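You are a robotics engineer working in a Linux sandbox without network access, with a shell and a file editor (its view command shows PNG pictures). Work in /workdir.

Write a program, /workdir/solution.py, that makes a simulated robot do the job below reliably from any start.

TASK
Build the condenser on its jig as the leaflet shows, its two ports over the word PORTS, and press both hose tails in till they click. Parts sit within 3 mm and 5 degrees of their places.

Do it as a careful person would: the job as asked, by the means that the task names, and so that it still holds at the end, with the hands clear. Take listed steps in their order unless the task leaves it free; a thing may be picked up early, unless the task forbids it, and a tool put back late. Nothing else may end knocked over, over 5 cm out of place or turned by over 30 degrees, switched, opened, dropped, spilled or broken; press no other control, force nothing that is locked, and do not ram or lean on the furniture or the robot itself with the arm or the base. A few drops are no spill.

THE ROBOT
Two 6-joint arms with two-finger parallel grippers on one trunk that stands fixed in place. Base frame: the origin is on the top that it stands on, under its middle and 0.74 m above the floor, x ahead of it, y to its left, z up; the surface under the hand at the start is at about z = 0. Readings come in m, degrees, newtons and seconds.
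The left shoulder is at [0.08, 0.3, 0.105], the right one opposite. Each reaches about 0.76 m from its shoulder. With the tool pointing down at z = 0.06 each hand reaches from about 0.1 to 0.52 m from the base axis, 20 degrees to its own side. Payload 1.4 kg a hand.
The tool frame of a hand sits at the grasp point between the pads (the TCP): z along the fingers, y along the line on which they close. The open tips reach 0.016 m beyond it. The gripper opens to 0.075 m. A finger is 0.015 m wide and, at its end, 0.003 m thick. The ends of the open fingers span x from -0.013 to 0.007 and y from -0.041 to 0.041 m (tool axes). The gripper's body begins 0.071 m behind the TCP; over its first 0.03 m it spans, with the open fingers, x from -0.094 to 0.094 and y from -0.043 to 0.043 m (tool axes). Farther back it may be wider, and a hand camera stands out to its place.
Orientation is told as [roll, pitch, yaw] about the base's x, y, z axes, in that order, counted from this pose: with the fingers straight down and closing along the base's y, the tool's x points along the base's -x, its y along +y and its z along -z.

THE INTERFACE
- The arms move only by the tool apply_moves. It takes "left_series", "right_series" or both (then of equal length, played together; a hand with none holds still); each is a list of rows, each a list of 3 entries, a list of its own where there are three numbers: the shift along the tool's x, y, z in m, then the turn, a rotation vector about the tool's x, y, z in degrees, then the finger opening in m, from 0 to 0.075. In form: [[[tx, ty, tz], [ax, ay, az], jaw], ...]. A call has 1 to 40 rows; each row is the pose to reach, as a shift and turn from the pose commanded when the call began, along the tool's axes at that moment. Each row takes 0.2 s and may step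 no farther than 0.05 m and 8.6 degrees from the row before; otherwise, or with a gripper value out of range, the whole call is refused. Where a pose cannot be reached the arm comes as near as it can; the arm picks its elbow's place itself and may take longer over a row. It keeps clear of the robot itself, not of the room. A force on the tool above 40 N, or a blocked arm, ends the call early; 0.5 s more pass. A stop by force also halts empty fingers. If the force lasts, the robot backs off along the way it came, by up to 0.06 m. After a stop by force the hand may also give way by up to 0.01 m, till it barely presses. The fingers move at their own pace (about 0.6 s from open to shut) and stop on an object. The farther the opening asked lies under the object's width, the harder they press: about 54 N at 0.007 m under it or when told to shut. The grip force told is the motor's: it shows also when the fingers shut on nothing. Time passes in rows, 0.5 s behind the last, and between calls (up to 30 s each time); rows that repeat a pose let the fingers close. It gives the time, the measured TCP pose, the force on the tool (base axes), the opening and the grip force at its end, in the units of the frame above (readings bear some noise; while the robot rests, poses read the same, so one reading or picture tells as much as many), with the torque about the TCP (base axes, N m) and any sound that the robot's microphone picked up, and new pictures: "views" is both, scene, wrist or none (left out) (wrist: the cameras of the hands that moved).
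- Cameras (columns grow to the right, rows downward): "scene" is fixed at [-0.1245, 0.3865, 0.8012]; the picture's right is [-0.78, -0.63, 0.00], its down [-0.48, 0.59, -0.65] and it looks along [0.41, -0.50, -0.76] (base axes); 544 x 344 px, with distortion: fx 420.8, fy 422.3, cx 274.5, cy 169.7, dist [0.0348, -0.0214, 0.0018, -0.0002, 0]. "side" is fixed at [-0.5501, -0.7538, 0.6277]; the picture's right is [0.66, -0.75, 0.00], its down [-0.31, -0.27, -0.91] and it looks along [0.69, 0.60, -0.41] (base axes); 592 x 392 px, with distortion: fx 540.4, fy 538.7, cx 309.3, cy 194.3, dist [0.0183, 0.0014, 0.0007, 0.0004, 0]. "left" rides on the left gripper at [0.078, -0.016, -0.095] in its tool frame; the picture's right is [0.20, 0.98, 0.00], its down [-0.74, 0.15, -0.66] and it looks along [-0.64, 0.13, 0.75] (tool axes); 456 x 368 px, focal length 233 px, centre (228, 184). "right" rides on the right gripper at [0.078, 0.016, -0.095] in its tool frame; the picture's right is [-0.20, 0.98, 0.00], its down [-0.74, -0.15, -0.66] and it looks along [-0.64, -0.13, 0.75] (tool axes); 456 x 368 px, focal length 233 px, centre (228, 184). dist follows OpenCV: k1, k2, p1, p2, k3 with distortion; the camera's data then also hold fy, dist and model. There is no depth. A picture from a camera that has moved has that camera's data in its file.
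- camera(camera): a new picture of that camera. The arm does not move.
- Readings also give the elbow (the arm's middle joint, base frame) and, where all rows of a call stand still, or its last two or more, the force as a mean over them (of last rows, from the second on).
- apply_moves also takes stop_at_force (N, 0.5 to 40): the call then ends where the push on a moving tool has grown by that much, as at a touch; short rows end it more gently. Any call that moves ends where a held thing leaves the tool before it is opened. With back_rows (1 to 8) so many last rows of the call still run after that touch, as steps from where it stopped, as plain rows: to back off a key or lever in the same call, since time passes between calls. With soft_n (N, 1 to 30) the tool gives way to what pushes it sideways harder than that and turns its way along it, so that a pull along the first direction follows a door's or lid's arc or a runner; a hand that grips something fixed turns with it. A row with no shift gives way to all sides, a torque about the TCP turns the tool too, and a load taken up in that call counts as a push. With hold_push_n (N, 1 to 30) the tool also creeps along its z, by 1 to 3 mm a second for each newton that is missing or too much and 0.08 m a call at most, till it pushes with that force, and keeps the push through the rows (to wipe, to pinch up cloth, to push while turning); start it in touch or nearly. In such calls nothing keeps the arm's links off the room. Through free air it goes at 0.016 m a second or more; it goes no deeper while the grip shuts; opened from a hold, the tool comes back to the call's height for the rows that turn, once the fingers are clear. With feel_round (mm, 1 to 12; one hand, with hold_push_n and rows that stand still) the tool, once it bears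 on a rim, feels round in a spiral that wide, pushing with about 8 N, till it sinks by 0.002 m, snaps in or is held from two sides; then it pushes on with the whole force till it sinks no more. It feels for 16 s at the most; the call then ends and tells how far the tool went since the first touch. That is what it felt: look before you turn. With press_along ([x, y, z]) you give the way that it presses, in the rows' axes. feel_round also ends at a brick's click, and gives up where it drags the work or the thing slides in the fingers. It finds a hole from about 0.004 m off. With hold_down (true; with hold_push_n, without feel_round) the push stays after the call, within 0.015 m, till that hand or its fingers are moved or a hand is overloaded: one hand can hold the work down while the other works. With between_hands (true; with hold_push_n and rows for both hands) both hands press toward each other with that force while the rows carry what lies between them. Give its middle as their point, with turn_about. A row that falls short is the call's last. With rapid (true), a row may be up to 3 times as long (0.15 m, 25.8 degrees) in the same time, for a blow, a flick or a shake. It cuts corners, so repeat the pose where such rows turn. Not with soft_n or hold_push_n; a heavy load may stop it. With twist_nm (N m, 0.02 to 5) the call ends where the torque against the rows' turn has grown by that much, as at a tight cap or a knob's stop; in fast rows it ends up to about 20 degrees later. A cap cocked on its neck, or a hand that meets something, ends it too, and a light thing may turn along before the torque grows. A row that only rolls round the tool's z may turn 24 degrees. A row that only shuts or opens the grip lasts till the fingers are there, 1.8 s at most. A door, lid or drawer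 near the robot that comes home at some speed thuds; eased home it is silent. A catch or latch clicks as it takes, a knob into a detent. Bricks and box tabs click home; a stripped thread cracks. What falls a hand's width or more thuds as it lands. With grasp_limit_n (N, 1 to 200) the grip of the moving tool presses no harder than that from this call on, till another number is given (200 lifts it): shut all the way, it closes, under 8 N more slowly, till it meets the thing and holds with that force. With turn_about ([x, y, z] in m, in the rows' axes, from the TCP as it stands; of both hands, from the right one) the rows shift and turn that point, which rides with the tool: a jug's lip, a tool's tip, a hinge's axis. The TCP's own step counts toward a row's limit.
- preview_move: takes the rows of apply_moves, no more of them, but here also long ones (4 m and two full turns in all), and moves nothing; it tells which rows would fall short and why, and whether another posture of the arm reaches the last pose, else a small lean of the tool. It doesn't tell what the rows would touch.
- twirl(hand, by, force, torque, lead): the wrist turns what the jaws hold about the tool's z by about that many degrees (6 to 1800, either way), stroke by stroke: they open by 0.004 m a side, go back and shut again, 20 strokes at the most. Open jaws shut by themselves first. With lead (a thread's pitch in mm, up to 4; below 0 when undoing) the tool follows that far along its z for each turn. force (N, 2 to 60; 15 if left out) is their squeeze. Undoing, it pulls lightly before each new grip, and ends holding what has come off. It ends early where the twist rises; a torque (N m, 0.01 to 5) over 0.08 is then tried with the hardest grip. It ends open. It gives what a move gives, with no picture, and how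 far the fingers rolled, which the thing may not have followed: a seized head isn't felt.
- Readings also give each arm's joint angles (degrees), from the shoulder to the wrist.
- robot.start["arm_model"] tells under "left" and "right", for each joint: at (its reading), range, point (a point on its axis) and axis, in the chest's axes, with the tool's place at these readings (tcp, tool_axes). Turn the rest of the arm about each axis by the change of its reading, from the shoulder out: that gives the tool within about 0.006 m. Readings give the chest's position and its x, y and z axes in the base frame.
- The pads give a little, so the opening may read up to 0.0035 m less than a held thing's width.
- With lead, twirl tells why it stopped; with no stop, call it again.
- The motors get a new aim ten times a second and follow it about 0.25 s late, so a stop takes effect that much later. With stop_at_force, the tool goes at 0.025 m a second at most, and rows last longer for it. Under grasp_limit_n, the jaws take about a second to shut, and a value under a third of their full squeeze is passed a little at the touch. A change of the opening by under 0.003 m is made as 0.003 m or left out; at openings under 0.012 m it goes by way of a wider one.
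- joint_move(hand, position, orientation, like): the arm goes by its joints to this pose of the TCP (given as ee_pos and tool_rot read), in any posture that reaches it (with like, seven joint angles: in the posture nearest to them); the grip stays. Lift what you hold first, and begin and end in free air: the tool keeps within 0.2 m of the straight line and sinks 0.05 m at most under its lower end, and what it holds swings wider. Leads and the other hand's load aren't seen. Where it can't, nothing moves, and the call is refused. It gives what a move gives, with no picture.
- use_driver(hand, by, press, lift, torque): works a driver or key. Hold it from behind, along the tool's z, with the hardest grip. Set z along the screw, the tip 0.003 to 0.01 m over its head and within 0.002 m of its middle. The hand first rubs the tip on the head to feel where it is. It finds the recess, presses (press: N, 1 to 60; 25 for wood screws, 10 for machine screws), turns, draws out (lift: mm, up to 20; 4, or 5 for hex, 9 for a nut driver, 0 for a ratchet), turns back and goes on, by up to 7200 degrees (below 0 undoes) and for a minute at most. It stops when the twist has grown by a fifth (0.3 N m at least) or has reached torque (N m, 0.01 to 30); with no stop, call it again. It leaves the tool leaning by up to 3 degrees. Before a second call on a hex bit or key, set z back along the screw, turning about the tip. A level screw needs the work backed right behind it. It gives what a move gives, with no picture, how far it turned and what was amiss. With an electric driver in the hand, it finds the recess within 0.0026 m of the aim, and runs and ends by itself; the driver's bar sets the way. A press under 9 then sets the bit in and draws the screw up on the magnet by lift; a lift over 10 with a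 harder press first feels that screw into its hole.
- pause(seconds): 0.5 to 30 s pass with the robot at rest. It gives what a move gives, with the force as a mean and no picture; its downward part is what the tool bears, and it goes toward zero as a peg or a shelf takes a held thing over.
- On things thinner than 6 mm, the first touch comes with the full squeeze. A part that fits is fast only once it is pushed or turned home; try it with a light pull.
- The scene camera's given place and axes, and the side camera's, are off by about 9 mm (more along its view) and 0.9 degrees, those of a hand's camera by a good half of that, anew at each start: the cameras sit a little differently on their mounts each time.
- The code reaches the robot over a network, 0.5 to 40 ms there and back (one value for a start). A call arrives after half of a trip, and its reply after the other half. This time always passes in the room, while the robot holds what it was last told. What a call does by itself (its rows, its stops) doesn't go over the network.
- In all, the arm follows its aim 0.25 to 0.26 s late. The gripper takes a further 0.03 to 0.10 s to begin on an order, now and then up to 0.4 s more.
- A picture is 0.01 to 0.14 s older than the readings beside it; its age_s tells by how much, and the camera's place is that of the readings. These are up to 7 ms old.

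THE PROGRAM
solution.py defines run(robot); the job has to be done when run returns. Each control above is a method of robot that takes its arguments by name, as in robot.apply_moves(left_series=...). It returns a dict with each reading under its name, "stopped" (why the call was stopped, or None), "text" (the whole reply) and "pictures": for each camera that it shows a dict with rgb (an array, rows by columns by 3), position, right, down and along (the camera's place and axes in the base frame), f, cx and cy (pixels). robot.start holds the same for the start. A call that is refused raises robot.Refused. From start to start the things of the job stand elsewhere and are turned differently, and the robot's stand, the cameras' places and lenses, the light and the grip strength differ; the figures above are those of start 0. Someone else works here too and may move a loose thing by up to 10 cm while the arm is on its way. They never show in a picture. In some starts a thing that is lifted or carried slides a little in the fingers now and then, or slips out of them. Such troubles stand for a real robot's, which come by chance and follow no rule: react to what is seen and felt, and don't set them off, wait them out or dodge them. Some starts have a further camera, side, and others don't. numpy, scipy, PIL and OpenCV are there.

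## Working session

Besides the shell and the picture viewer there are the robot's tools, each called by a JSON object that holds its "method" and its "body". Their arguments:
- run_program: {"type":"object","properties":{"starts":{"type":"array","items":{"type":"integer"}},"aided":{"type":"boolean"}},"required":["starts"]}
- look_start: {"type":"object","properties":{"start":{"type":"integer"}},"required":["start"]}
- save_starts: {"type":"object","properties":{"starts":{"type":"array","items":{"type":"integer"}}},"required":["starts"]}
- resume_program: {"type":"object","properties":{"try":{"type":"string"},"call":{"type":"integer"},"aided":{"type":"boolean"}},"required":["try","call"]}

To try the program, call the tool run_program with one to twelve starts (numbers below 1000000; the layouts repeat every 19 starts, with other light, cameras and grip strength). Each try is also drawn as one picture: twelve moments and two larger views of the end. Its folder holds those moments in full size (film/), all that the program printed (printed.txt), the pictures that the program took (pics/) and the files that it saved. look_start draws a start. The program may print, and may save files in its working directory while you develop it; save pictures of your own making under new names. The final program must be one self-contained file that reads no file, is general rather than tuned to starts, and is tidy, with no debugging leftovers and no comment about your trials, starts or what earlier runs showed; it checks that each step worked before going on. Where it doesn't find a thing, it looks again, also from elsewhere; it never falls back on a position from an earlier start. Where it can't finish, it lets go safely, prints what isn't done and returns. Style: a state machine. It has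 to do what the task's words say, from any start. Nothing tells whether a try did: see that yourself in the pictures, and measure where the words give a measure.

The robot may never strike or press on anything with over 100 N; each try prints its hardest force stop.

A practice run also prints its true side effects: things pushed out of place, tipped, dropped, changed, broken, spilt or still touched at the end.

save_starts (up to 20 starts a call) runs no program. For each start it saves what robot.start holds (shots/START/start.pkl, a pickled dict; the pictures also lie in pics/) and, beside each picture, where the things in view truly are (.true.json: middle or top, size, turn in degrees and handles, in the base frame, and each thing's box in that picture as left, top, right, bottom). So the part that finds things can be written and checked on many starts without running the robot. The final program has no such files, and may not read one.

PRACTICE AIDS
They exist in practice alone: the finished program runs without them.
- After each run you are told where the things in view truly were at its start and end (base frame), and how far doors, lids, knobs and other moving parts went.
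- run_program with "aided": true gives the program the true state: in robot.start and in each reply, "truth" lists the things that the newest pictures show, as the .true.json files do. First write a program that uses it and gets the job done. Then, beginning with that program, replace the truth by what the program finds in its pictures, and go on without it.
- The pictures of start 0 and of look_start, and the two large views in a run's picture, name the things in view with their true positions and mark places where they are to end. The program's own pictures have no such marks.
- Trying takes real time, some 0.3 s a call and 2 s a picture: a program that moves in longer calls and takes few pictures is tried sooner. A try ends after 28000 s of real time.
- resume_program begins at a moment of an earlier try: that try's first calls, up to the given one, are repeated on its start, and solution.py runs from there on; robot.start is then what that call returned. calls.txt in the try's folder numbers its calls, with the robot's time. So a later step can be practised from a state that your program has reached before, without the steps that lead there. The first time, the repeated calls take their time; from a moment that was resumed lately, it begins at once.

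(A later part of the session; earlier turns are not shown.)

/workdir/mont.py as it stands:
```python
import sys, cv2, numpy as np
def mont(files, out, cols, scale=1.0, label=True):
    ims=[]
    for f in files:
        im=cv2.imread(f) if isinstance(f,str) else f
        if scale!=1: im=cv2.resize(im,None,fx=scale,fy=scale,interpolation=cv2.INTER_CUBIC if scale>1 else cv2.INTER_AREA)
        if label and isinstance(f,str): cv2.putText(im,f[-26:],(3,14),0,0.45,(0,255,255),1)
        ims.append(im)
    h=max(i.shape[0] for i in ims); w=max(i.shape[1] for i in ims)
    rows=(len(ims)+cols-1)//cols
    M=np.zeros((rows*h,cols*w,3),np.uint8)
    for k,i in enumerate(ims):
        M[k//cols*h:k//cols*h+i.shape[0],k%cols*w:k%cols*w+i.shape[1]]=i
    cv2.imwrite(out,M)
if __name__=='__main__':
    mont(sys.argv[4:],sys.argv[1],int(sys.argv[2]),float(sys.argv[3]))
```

View /workdir/v/a.png

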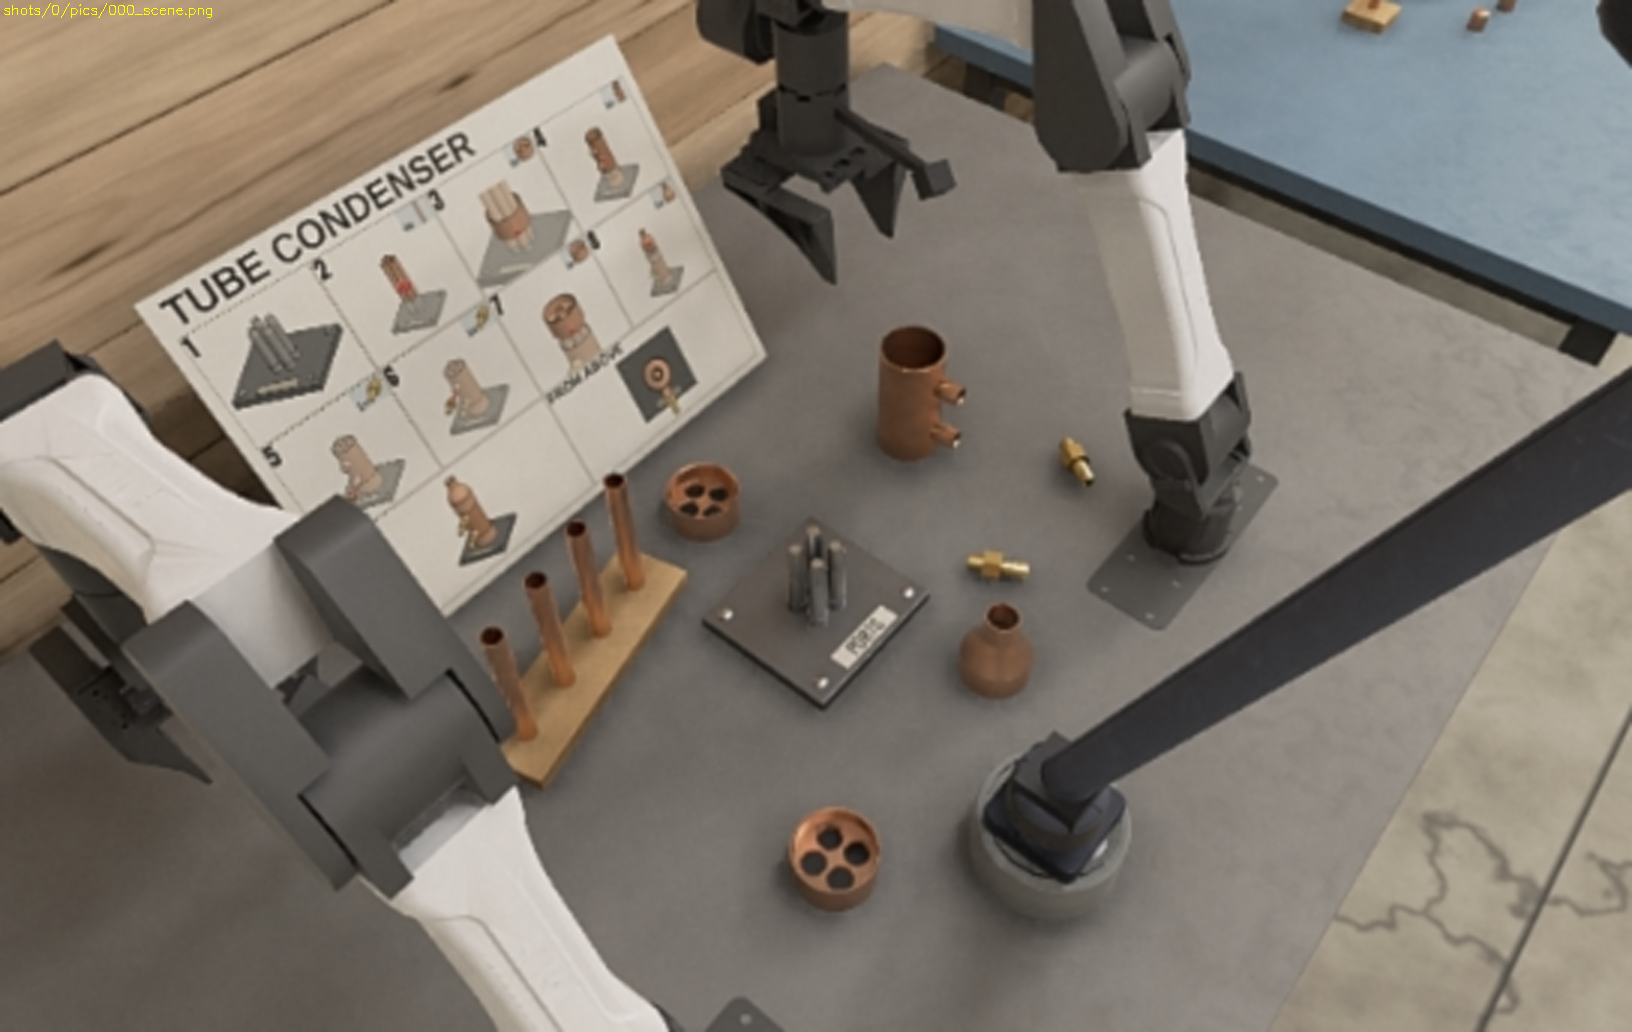

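View /workdir/v/b.png

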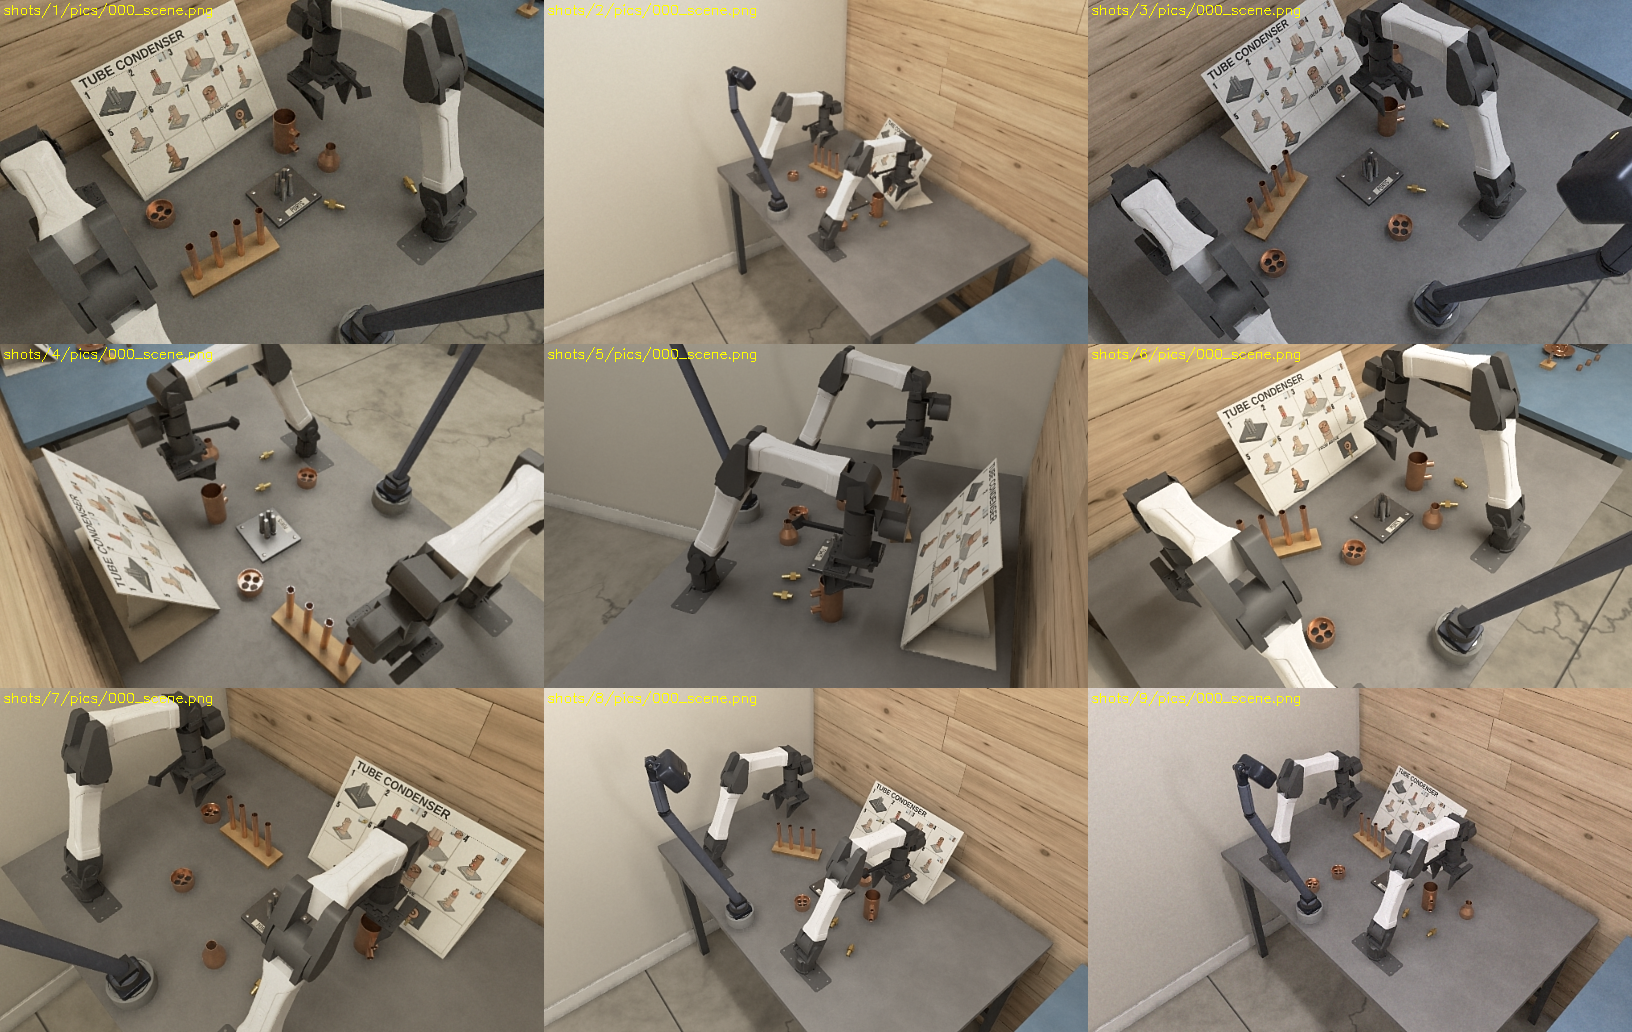

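View /workdir/v/c.png

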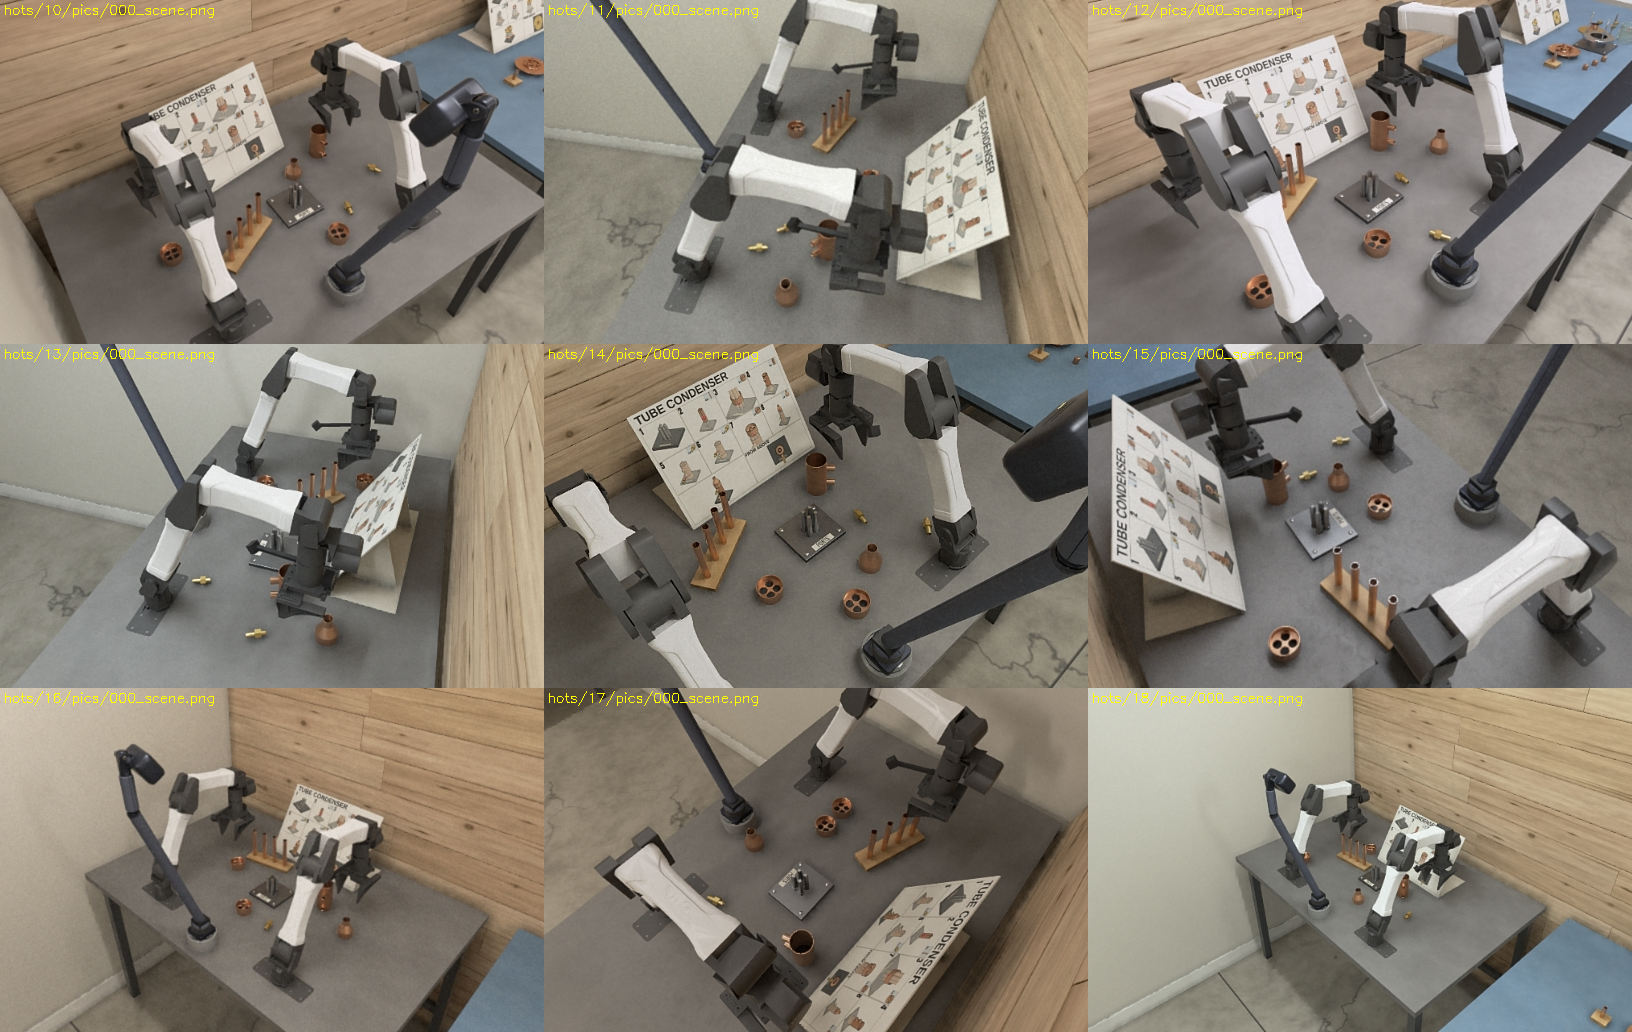

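```bash
cd /workdir; cat > lay.py <<'EOF'
import json,glob,pickle
for s in range(19):
    things={}
    for f in glob.glob(f'shots/{s}/pics/*.true.json'):
        for t in json.load(open(f))['things']:
            things[(t['name'],tuple(t['centre']))]=t
    d=pickle.load(open(f'shots/{s}/start.pkl','rb'))
    print('==',s,d['left_ee_pos'],d['right_ee_pos'],d['chest position'],d['arm_model']['left']['point'][0],d['arm_model']['right']['point'][0], list(d['pictures']), [ (p['rgb'].shape[:2],p['f']) for p in d['pictures'].values()])
    for k,t in sorted(things.items()):
        if t['name']=='vapour tube' and s>1: continue
        print('   ',t['name'],t['centre'],t['size'],t['yaw'],t['tilt'])
EOF
python3 lay.py
```

```text
== 0 [0.3968, 0.2953, 0.1261] [0.397, -0.2961, 0.1244] [-0.0001, 0.0001, 0.1049] [0.06, 0.3, -0.0409] [0.06, -0.3, -0.0409] ['scene', 'right', 'left', 'side'] [((344, 544), 420.8), ((368, 456), 232.6), ((368, 456), 232.6), ((392, 592), 540.4)]
    brass hose tail [0.154, -0.169, 0.01] [0.019, 0.022, 0.047] 27.0 90
    brass hose tail [0.165, -0.301, 0.01] [0.019, 0.022, 0.047] -33.0 90
    copper cone [0.106, -0.096, 0.033] [0.054, 0.054, 0.066] 105.0 0
    drilled collar [0.098, 0.101, 0.016] [0.058, 0.058, 0.031] -172.0 0
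    drilled collar [0.373, -0.068, 0.016] [0.058, 0.058, 0.031] 119.0 0
    leaflet [0.551, -0.027, 0.133] [0.42, 0.193, 0.265] -90.0 0
    peg board [0.342, 0.096, 0.021] [0.2, 0.06, 0.041] -77.0 0
    vapour tube [0.326, 0.166, 0.076] [0.016, 0.016, 0.12] -77.0 0
    vapour tube [0.337, 0.119, 0.076] [0.016, 0.016, 0.12] -77.0 0
    vapour tube [0.348, 0.072, 0.076] [0.016, 0.016, 0.12] -77.0 0
    vapour tube [0.359, 0.026, 0.076] [0.016, 0.016, 0.12] -77.0 0
    water jacket [0.286, -0.241, 0.053] [0.054, 0.106, 0.074] -86.0 90
== 1 [0.3972, 0.2954, 0.1223] [0.3932, -0.2956, 0.1257] [-0.0001, 0.0, 0.1049] [0.06, 0.3, -0.0409] [0.06, -0.3, -0.0409] ['scene', 'right', 'left', 'side'] [((344, 544), 445.7), ((368, 456), 232.6), ((368, 456), 232.6), ((392, 592), 540.4)]
    brass hose tail [0.17, -0.34, 0.01] [0.019, 0.022, 0.047] -21.0 90
    brass hose tail [0.245, -0.168, 0.01] [0.019, 0.022, 0.047] 29.0 90
    copper cone [0.342, -0.245, 0.033] [0.054, 0.054, 0.066] -156.0 0
    drilled collar [0.472, 0.142, 0.016] [0.058, 0.058, 0.031] -154.0 0
    drilled collar [0.476, 0.252, 0.016] [0.058, 0.058, 0.031] -44.0 0
    leaflet [0.642, -0.052, 0.133] [0.42, 0.193, 0.265] -86.0 0
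    peg board [0.284, 0.09, 0.021] [0.2, 0.06, 0.041] -98.0 0
    vapour tube [0.274, 0.019, 0.076] [0.016, 0.016, 0.12] -98.0 0
    vapour tube [0.281, 0.066, 0.076] [0.016, 0.016, 0.12] -98.0 0
    vapour tube [0.288, 0.114, 0.076] [0.016, 0.016, 0.12] -98.0 0
    vapour tube [0.294, 0.161, 0.076] [0.016, 0.016, 0.12] -98.0 0
    water jacket [0.446, -0.202, 0.053] [0.054, 0.106, 0.074] -90.0 90
== 2 [0.3981, 0.2958, 0.1235] [0.3981, -0.2963, 0.1285] [0.0001, 0.0001, 0.1048] [0.06, 0.3, -0.0409] [0.06, -0.3, -0.0409] ['scene', 'right', 'left', 'side'] [((344, 544), 457.2), ((368, 456), 232.6), ((368, 456), 232.6), ((392, 592), 540.4)]
    brass hose tail [0.267, -0.215, 0.01] [0.019, 0.022, 0.047] 17.0 90
    brass hose tail [0.344, -0.326, 0.01] [0.019, 0.022, 0.047] 9.0 90
    copper cone [0.182, -0.237, 0.033] [0.054, 0.054, 0.066] -19.0 0
    drilled collar [0.211, 0.226, 0.016] [0.058, 0.058, 0.031] -50.0 0
    drilled collar [0.249, 0.025, 0.016] [0.058, 0.058, 0.031] -39.0 0
    leaflet [0.608, -0.094, 0.133] [0.42, 0.193, 0.265] -104.0 0
    peg board [0.388, 0.19, 0.021] [0.2, 0.06, 0.041] -75.0 0
    water jacket [0.361, -0.25, 0.053] [0.054, 0.106, 0.074] -82.0 90
== 3 [0.396, 0.2954, 0.1211] [0.3966, -0.2958, 0.1243] [-0.0001, 0.0, 0.105] [0.06, 0.3, -0.0409] [0.06, -0.3, -0.0409] ['scene', 'right', 'left', 'side'] [((344, 544), 457.2), ((368, 456), 232.6), ((368, 456), 232.6), ((392, 592), 499.6)]
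    brass hose tail [0.227, -0.202, 0.01] [0.019, 0.022, 0.047] 31.0 90
    brass hose tail [0.317, -0.411, 0.01] [0.019, 0.022, 0.047] 12.0 90
    copper cone [0.579, -0.504, 0.033] [0.054, 0.054, 0.066] 34.0 0
    drilled collar [0.181, -0.091, 0.016] [0.058, 0.058, 0.031] -143.0 0
    drilled collar [0.327, 0.176, 0.016] [0.058, 0.058, 0.031] 79.0 0
    leaflet [0.649, -0.173, 0.133] [0.42, 0.193, 0.265] -85.0 0
    peg board [0.448, 0.069, 0.021] [0.2, 0.06, 0.041] -73.0 0
    water jacket [0.412, -0.306, 0.053] [0.054, 0.106, 0.074] -28.0 90
== 4 [0.3043, 0.2959, 0.1234] [0.3975, -0.2955, 0.1251] [0.0001, -0.0, 0.105] [0.06, 0.3, -0.0409] [0.06, -0.3, -0.0409] ['scene', 'right', 'left', 'side'] [((344, 544), 377.5), ((368, 456), 232.6), ((368, 456), 232.6), ((392, 592), 540.4)]
    brass hose tail [0.179, -0.347, 0.01] [0.019, 0.022, 0.047] -1.0 90
    brass hose tail [0.262, -0.242, 0.01] [0.019, 0.022, 0.047] -8.0 90
    copper cone [0.32, -0.449, 0.033] [0.054, 0.054, 0.066] 140.0 0
    drilled collar [0.142, -0.192, 0.016] [0.058, 0.058, 0.031] 42.0 0
    drilled collar [0.456, -0.001, 0.016] [0.058, 0.058, 0.031] 42.0 0
    leaflet [0.647, -0.196, 0.133] [0.42, 0.193, 0.265] -88.0 0
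    peg board [0.414, 0.186, 0.021] [0.2, 0.06, 0.041] -78.0 0
    water jacket [0.411, -0.234, 0.053] [0.054, 0.106, 0.074] -66.0 90
== 5 [0.3956, 0.2955, 0.1233] [0.398, -0.296, 0.126] [-0.0002, 0.0001, 0.1049] [0.06, 0.3, -0.0409] [0.06, -0.3, -0.0409] ['scene', 'right', 'left', 'side'] [((344, 544), 457.2), ((368, 456), 232.6), ((368, 456), 232.6), ((392, 592), 540.4)]
    brass hose tail [0.255, -0.21, 0.01] [0.019, 0.022, 0.047] 24.0 90
    brass hose tail [0.264, -0.277, 0.01] [0.019, 0.022, 0.047] 10.0 90
    copper cone [0.181, -0.066, 0.033] [0.054, 0.054, 0.066] 44.0 0
    drilled collar [0.165, 0.037, 0.016] [0.058, 0.058, 0.031] 76.0 0
    drilled collar [0.274, 0.157, 0.016] [0.058, 0.058, 0.031] 137.0 0
    leaflet [0.637, -0.105, 0.133] [0.42, 0.193, 0.265] -85.0 0
    peg board [0.439, 0.128, 0.021] [0.2, 0.06, 0.041] -68.0 0
    water jacket [0.381, -0.29, 0.053] [0.054, 0.106, 0.074] -50.0 90
== 6 [0.3955, 0.2958, 0.1254] [0.3951, -0.2951, 0.1249] [0.0, 0.0, 0.1049] [0.06, 0.3, -0.0409] [0.06, -0.3, -0.0409] ['scene', 'right', 'left', 'side'] [((344, 544), 381.0), ((368, 456), 232.6), ((368, 456), 232.6), ((392, 592), 437.5)]
    brass hose tail [0.231, -0.31, 0.01] [0.019, 0.022, 0.047] 40.0 90
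    brass hose tail [0.254, -0.404, 0.01] [0.019, 0.022, 0.047] -10.0 90
    copper cone [0.231, -0.232, 0.033] [0.054, 0.054, 0.066] 99.0 0
    drilled collar [0.216, 0.187, 0.016] [0.058, 0.058, 0.031] 76.0 0
    drilled collar [0.309, -0.01, 0.016] [0.058, 0.058, 0.031] 31.0 0
    leaflet [0.652, -0.165, 0.133] [0.42, 0.193, 0.265] -89.0 0
    peg board [0.459, 0.103, 0.021] [0.2, 0.06, 0.041] -119.0 0
    water jacket [0.348, -0.32, 0.053] [0.054, 0.106, 0.074] -39.0 90
== 7 [0.396, 0.2952, 0.1211] [0.3966, -0.2952, 0.1245] [0.0001, -0.0, 0.1052] [0.06, 0.3, -0.0409] [0.06, -0.3, -0.0409] ['scene', 'right', 'left', 'side'] [((344, 544), 408.7), ((368, 456), 232.6), ((368, 456), 232.6), ((392, 592), 540.4)]
    brass hose tail [0.151, -0.245, 0.01] [0.019, 0.022, 0.047] -4.0 90
    brass hose tail [0.191, -0.194, 0.01] [0.019, 0.022, 0.047] 5.0 90
    copper cone [0.167, -0.072, 0.033] [0.054, 0.054, 0.066] 63.0 0
    drilled collar [0.245, 0.15, 0.016] [0.058, 0.058, 0.031] 115.0 0
    drilled collar [0.455, 0.289, 0.016] [0.058, 0.058, 0.031] -161.0 0
    leaflet [0.633, -0.237, 0.133] [0.42, 0.193, 0.265] -91.0 0
    peg board [0.463, 0.124, 0.021] [0.2, 0.06, 0.041] -89.0 0
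    water jacket [0.432, -0.305, 0.053] [0.054, 0.106, 0.074] -45.0 90
== 8 [0.3963, 0.2956, 0.1194] [0.3979, -0.2952, 0.1242] [-0.0, -0.0001, 0.105] [0.06, 0.3, -0.0409] [0.06, -0.3, -0.0409] ['scene', 'right', 'left', 'side'] [((344, 544), 457.2), ((368, 456), 232.6), ((368, 456), 232.6), ((392, 592), 540.4)]
    brass hose tail [0.21, -0.351, 0.01] [0.019, 0.022, 0.047] 26.0 90
    brass hose tail [0.243, -0.228, 0.01] [0.019, 0.022, 0.047] 21.0 90
    copper cone [0.468, -0.143, 0.033] [0.054, 0.054, 0.066] -61.0 0
    drilled collar [0.206, -0.091, 0.016] [0.058, 0.058, 0.031] -35.0 0
    drilled collar [0.458, 0.003, 0.016] [0.058, 0.058, 0.031] 167.0 0
    leaflet [0.647, -0.149, 0.133] [0.42, 0.193, 0.265] -88.0 0
    peg board [0.364, 0.156, 0.021] [0.2, 0.06, 0.041] -54.0 0
    water jacket [0.366, -0.284, 0.053] [0.054, 0.106, 0.074] -44.0 90
== 9 [0.3981, 0.2957, 0.129] [0.3953, -0.2963, 0.1252] [0.0002, -0.0, 0.105] [0.06, 0.3, -0.0409] [0.06, -0.3, -0.0409] ['scene', 'right', 'left', 'side'] [((344, 544), 457.2), ((368, 456), 232.6), ((368, 456), 232.6), ((392, 592), 540.4)]
    brass hose tail [0.262, -0.248, 0.01] [0.019, 0.022, 0.047] 17.0 90
    brass hose tail [0.264, -0.375, 0.01] [0.019, 0.022, 0.047] -1.0 90
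    copper cone [0.432, -0.401, 0.033] [0.054, 0.054, 0.066] 174.0 0
    drilled collar [0.089, 0.102, 0.016] [0.058, 0.058, 0.031] -50.0 0
    drilled collar [0.216, 0.089, 0.016] [0.058, 0.058, 0.031] -36.0 0
    leaflet [0.618, 0.023, 0.133] [0.42, 0.193, 0.265] -97.0 0
    peg board [0.445, 0.132, 0.021] [0.2, 0.06, 0.041] -94.0 0
    water jacket [0.352, -0.283, 0.053] [0.054, 0.106, 0.074] -42.0 90
== 10 [0.3961, 0.2958, 0.1219] [0.3977, -0.2958, 0.125] [-0.0, -0.0, 0.1049] [0.06, 0.3, -0.0409] [0.06, -0.3, -0.0409] ['scene', 'right', 'left', 'side'] [((344, 544), 457.2), ((368, 456), 232.6), ((368, 456), 232.6), ((392, 592), 490.4)]
    brass hose tail [0.189, -0.175, 0.01] [0.019, 0.022, 0.047] -21.0 90
    brass hose tail [0.269, -0.349, 0.01] [0.019, 0.022, 0.047] 18.0 90
    copper cone [0.397, -0.12, 0.033] [0.054, 0.054, 0.066] 96.0 0
    drilled collar [0.13, -0.086, 0.016] [0.058, 0.058, 0.031] 73.0 0
    drilled collar [0.325, 0.332, 0.016] [0.058, 0.058, 0.031] -6.0 0
    leaflet [0.58, 0.054, 0.133] [0.42, 0.193, 0.265] -81.0 0
    peg board [0.255, 0.142, 0.021] [0.2, 0.06, 0.041] -62.0 0
    water jacket [0.425, -0.242, 0.053] [0.054, 0.106, 0.074] -96.0 90
== 11 [0.3954, 0.2954, 0.1321] [0.3969, -0.2956, 0.1294] [-0.0, 0.0, 0.1049] [0.06, 0.3, -0.0409] [0.06, -0.3, -0.0409] ['scene', 'right', 'left', 'side'] [((344, 544), 340.6), ((368, 456), 232.6), ((368, 456), 232.6), ((392, 592), 540.4)]
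    brass hose tail [0.191, -0.218, 0.01] [0.019, 0.022, 0.047] 13.0 90
    brass hose tail [0.245, -0.148, 0.01] [0.019, 0.022, 0.047] 36.0 90
    copper cone [0.293, -0.32, 0.033] [0.054, 0.054, 0.066] 32.0 0
    drilled collar [0.183, 0.237, 0.016] [0.058, 0.058, 0.031] 117.0 0
    drilled collar [0.454, 0.057, 0.016] [0.058, 0.058, 0.031] 36.0 0
    leaflet [0.644, -0.03, 0.133] [0.42, 0.193, 0.265] -92.0 0
    peg board [0.316, 0.255, 0.021] [0.2, 0.06, 0.041] -112.0 0
    water jacket [0.359, -0.196, 0.053] [0.054, 0.106, 0.074] -46.0 90
== 12 [0.3974, 0.2954, 0.121] [0.3972, -0.2956, 0.1246] [-0.0001, -0.0001, 0.105] [0.06, 0.3, -0.0409] [0.06, -0.3, -0.0409] ['scene', 'right', 'left', 'side'] [((344, 544), 403.2), ((368, 456), 232.6), ((368, 456), 232.6), ((392, 592), 540.4)]
    brass hose tail [0.087, -0.076, 0.01] [0.019, 0.022, 0.047] 21.0 90
    brass hose tail [0.28, -0.164, 0.01] [0.019, 0.022, 0.047] -6.0 90
    copper cone [0.298, -0.347, 0.033] [0.054, 0.054, 0.066] -98.0 0
    drilled collar [0.167, 0.048, 0.016] [0.058, 0.058, 0.031] 22.0 0
    drilled collar [0.24, 0.298, 0.016] [0.058, 0.058, 0.031] 0.0 0
    leaflet [0.599, -0.05, 0.133] [0.42, 0.193, 0.265] -90.0 0
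    peg board [0.414, 0.107, 0.021] [0.2, 0.06, 0.041] -65.0 0
    water jacket [0.42, -0.235, 0.053] [0.054, 0.106, 0.074] -72.0 90
== 13 [0.3957, 0.2999, 0.1236] [0.3965, -0.2955, 0.1243] [0.0001, -0.0, 0.105] [0.06, 0.3, -0.0409] [0.06, -0.3, -0.0409] ['scene', 'right', 'left', 'side'] [((344, 544), 457.2), ((368, 456), 232.6), ((368, 456), 232.6), ((392, 592), 540.4)]
    brass hose tail [0.136, -0.21, 0.01] [0.019, 0.022, 0.047] 22.0 90
    brass hose tail [0.329, -0.322, 0.01] [0.019, 0.022, 0.047] 27.0 90
    copper cone [0.484, -0.271, 0.033] [0.054, 0.054, 0.066] 45.0 0
    drilled collar [0.155, 0.235, 0.016] [0.058, 0.058, 0.031] -166.0 0
    drilled collar [0.465, 0.348, 0.016] [0.058, 0.058, 0.031] -62.0 0
    leaflet [0.542, 0.056, 0.133] [0.42, 0.193, 0.265] -93.0 0
    peg board [0.341, 0.187, 0.021] [0.2, 0.06, 0.041] -122.0 0
    water jacket [0.363, -0.202, 0.053] [0.054, 0.106, 0.074] -68.0 90
== 14 [0.3976, 0.2956, 0.1113] [0.3967, -0.2953, 0.1243] [-0.0, 0.0, 0.105] [0.06, 0.3, -0.0409] [0.06, -0.3, -0.0409] ['scene', 'right', 'left', 'side'] [((344, 544), 457.2), ((368, 456), 232.6), ((368, 456), 232.6), ((392, 592), 540.4)]
    brass hose tail [0.156, -0.322, 0.01] [0.019, 0.022, 0.047] -41.0 90
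    brass hose tail [0.289, -0.223, 0.01] [0.019, 0.022, 0.047] -10.0 90
    copper cone [0.178, -0.144, 0.033] [0.054, 0.054, 0.066] 6.0 0
    drilled collar [0.121, -0.042, 0.016] [0.058, 0.058, 0.031] 95.0 0
    drilled collar [0.274, 0.075, 0.016] [0.058, 0.058, 0.031] 14.0 0
    leaflet [0.645, -0.097, 0.133] [0.42, 0.193, 0.265] -87.0 0
    peg board [0.437, 0.098, 0.021] [0.2, 0.06, 0.041] -56.0 0
    water jacket [0.432, -0.218, 0.053] [0.054, 0.106, 0.074] -43.0 90
== 15 [0.3969, 0.2957, 0.1212] [0.3959, -0.2956, 0.1248] [0.0002, 0.0002, 0.105] [0.06, 0.3, -0.0409] [0.06, -0.3, -0.0409] ['scene', 'right', 'left', 'side'] [((344, 544), 457.2), ((368, 456), 232.6), ((368, 456), 232.6), ((392, 592), 540.4)]
    brass hose tail [0.146, -0.371, 0.01] [0.019, 0.022, 0.047] -22.0 90
    brass hose tail [0.284, -0.309, 0.01] [0.019, 0.022, 0.047] -7.0 90
    copper cone [0.231, -0.246, 0.033] [0.054, 0.054, 0.066] -71.0 0
    drilled collar [0.195, -0.121, 0.016] [0.058, 0.058, 0.031] -60.0 0
    drilled collar [0.54, 0.053, 0.016] [0.058, 0.058, 0.031] 105.0 0
    leaflet [0.608, -0.284, 0.133] [0.42, 0.193, 0.265] -106.0 0
    peg board [0.371, 0.069, 0.021] [0.2, 0.06, 0.041] -79.0 0
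    water jacket [0.369, -0.299, 0.053] [0.054, 0.106, 0.074] -67.0 90
== 16 [0.3977, 0.2948, 0.1186] [0.3969, -0.2957, 0.1245] [0.0, 0.0, 0.105] [0.06, 0.3, -0.0409] [0.06, -0.3, -0.0409] ['scene', 'right', 'left', 'side'] [((344, 544), 457.2), ((368, 456), 232.6), ((368, 456), 232.6), ((392, 592), 540.4)]
    brass hose tail [0.198, -0.113, 0.01] [0.019, 0.022, 0.047] 15.0 90
    brass hose tail [0.299, -0.137, 0.01] [0.019, 0.022, 0.047] 2.0 90
    copper cone [0.348, -0.328, 0.033] [0.054, 0.054, 0.066] 139.0 0
    drilled collar [0.201, 0.01, 0.016] [0.058, 0.058, 0.031] -95.0 0
    drilled collar [0.376, 0.225, 0.016] [0.058, 0.058, 0.031] 51.0 0
    leaflet [0.657, -0.011, 0.133] [0.42, 0.193, 0.265] -91.0 0
    peg board [0.484, 0.147, 0.021] [0.2, 0.06, 0.041] -79.0 0
    water jacket [0.405, -0.195, 0.053] [0.054, 0.106, 0.074] -61.0 90
== 17 [0.3966, 0.2952, 0.1207] [0.3964, -0.2956, 0.1249] [-0.0001, 0.0001, 0.1049] [0.06, 0.3, -0.0409] [0.06, -0.3, -0.0409] ['scene', 'right', 'left', 'side'] [((344, 544), 350.9), ((368, 456), 232.6), ((368, 456), 232.6), ((392, 592), 483.0)]
    brass hose tail [0.143, -0.218, 0.01] [0.019, 0.022, 0.047] 16.0 90
    brass hose tail [0.248, -0.249, 0.01] [0.019, 0.022, 0.047] 22.0 90
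    copper cone [0.092, -0.03, 0.033] [0.054, 0.054, 0.066] 169.0 0
    drilled collar [0.209, 0.223, 0.016] [0.058, 0.058, 0.031] -180.0 0
    drilled collar [0.214, 0.141, 0.016] [0.058, 0.058, 0.031] -177.0 0
    leaflet [0.586, -0.083, 0.133] [0.42, 0.193, 0.265] -92.0 0
    peg board [0.395, 0.207, 0.021] [0.2, 0.06, 0.041] -109.0 0
    water jacket [0.401, -0.177, 0.053] [0.054, 0.106, 0.074] -75.0 90
== 18 [0.3983, 0.2951, 0.1174] [0.3966, -0.2955, 0.124] [0.0, -0.0002, 0.1051] [0.06, 0.3, -0.0409] [0.06, -0.3, -0.0409] ['scene', 'right', 'left', 'side'] [((344, 544), 457.2), ((368, 456), 232.6), ((368, 456), 232.6), ((392, 592), 540.4)]
    brass hose tail [0.251, -0.141, 0.01] [0.019, 0.022, 0.047] -10.0 90
    brass hose tail [0.266, -0.287, 0.01] [0.019, 0.022, 0.047] 14.0 90
    copper cone [0.175, -0.061, 0.033] [0.054, 0.054, 0.066] -51.0 0
    drilled collar [0.182, 0.374, 0.016] [0.058, 0.058, 0.031] -37.0 0
    drilled collar [0.489, 0.204, 0.016] [0.058, 0.058, 0.031] -60.0 0
    leaflet [0.559, -0.081, 0.133] [0.42, 0.193, 0.265] -91.0 0
    peg board [0.362, 0.193, 0.021] [0.2, 0.06, 0.041] -84.0 0
    water jacket [0.351, -0.17, 0.053] [0.054, 0.106, 0.074] -45.0 90
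```

{"method": "look_start", "body": {"start": 1}}

```text
time_s: 0.0
left_ee_pos: [0.3972, 0.2954, 0.1223]
left_tool_rot: [-0.4, 0.1, 0.1]
left_force: [0.2, -0.3, 0.2]
left_wrist_torque: [-0.02, 0.02, 0.01]
left_grip_width: 0.075
left_finger_force: 0.1
left_joint angles: [0.5, 24.7, 0.0, 75.0, 80.4, 89.6, 0.6]
left_elbow: [0.19, 0.299, 0.3449]
right_ee_pos: [0.3932, -0.2956, 0.1257]
right_tool_rot: [0.4, 1.7, -0.1]
right_force: [-1.0, 0.6, 0.2]
right_wrist_torque: [-0.02, 0.03, 0.01]
right_grip_width: 0.075
right_finger_force: 0.2
right_joint angles: [0.5, 25.3, 0.0, 73.7, 82.6, 89.6, 0.6]
right_elbow: [0.193, -0.2991, 0.3441]
chest position: [-0.0001, 0.0, 0.1049]
chest axes: [[1.0, 0.0, 0.0], [0.0, 1.0, 0.0], [0.0, 0.0, 1.0]]
pictures: runs/002_start1/pics/000_scene.png, runs/002_start1/pics/000_right.png, runs/002_start1/pics/000_left.png, runs/002_start1/pics/000_side.png
```

```bash
cd /workdir; python3 mont.py v/a.png 2 1.5 runs/002_start1/pics/000_scene.png runs/002_start1/pics/000_side.png;  python3 mont.py v/b.png 6 0.6 $(for i in 1 2 3 4 5 6 7 8 9 10 11 12 13 14 15 16 17 18; do echo shots/$i/pics/000_left.png shots/$i/pics/000_right.png; done)
```

```text
(no output)
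```

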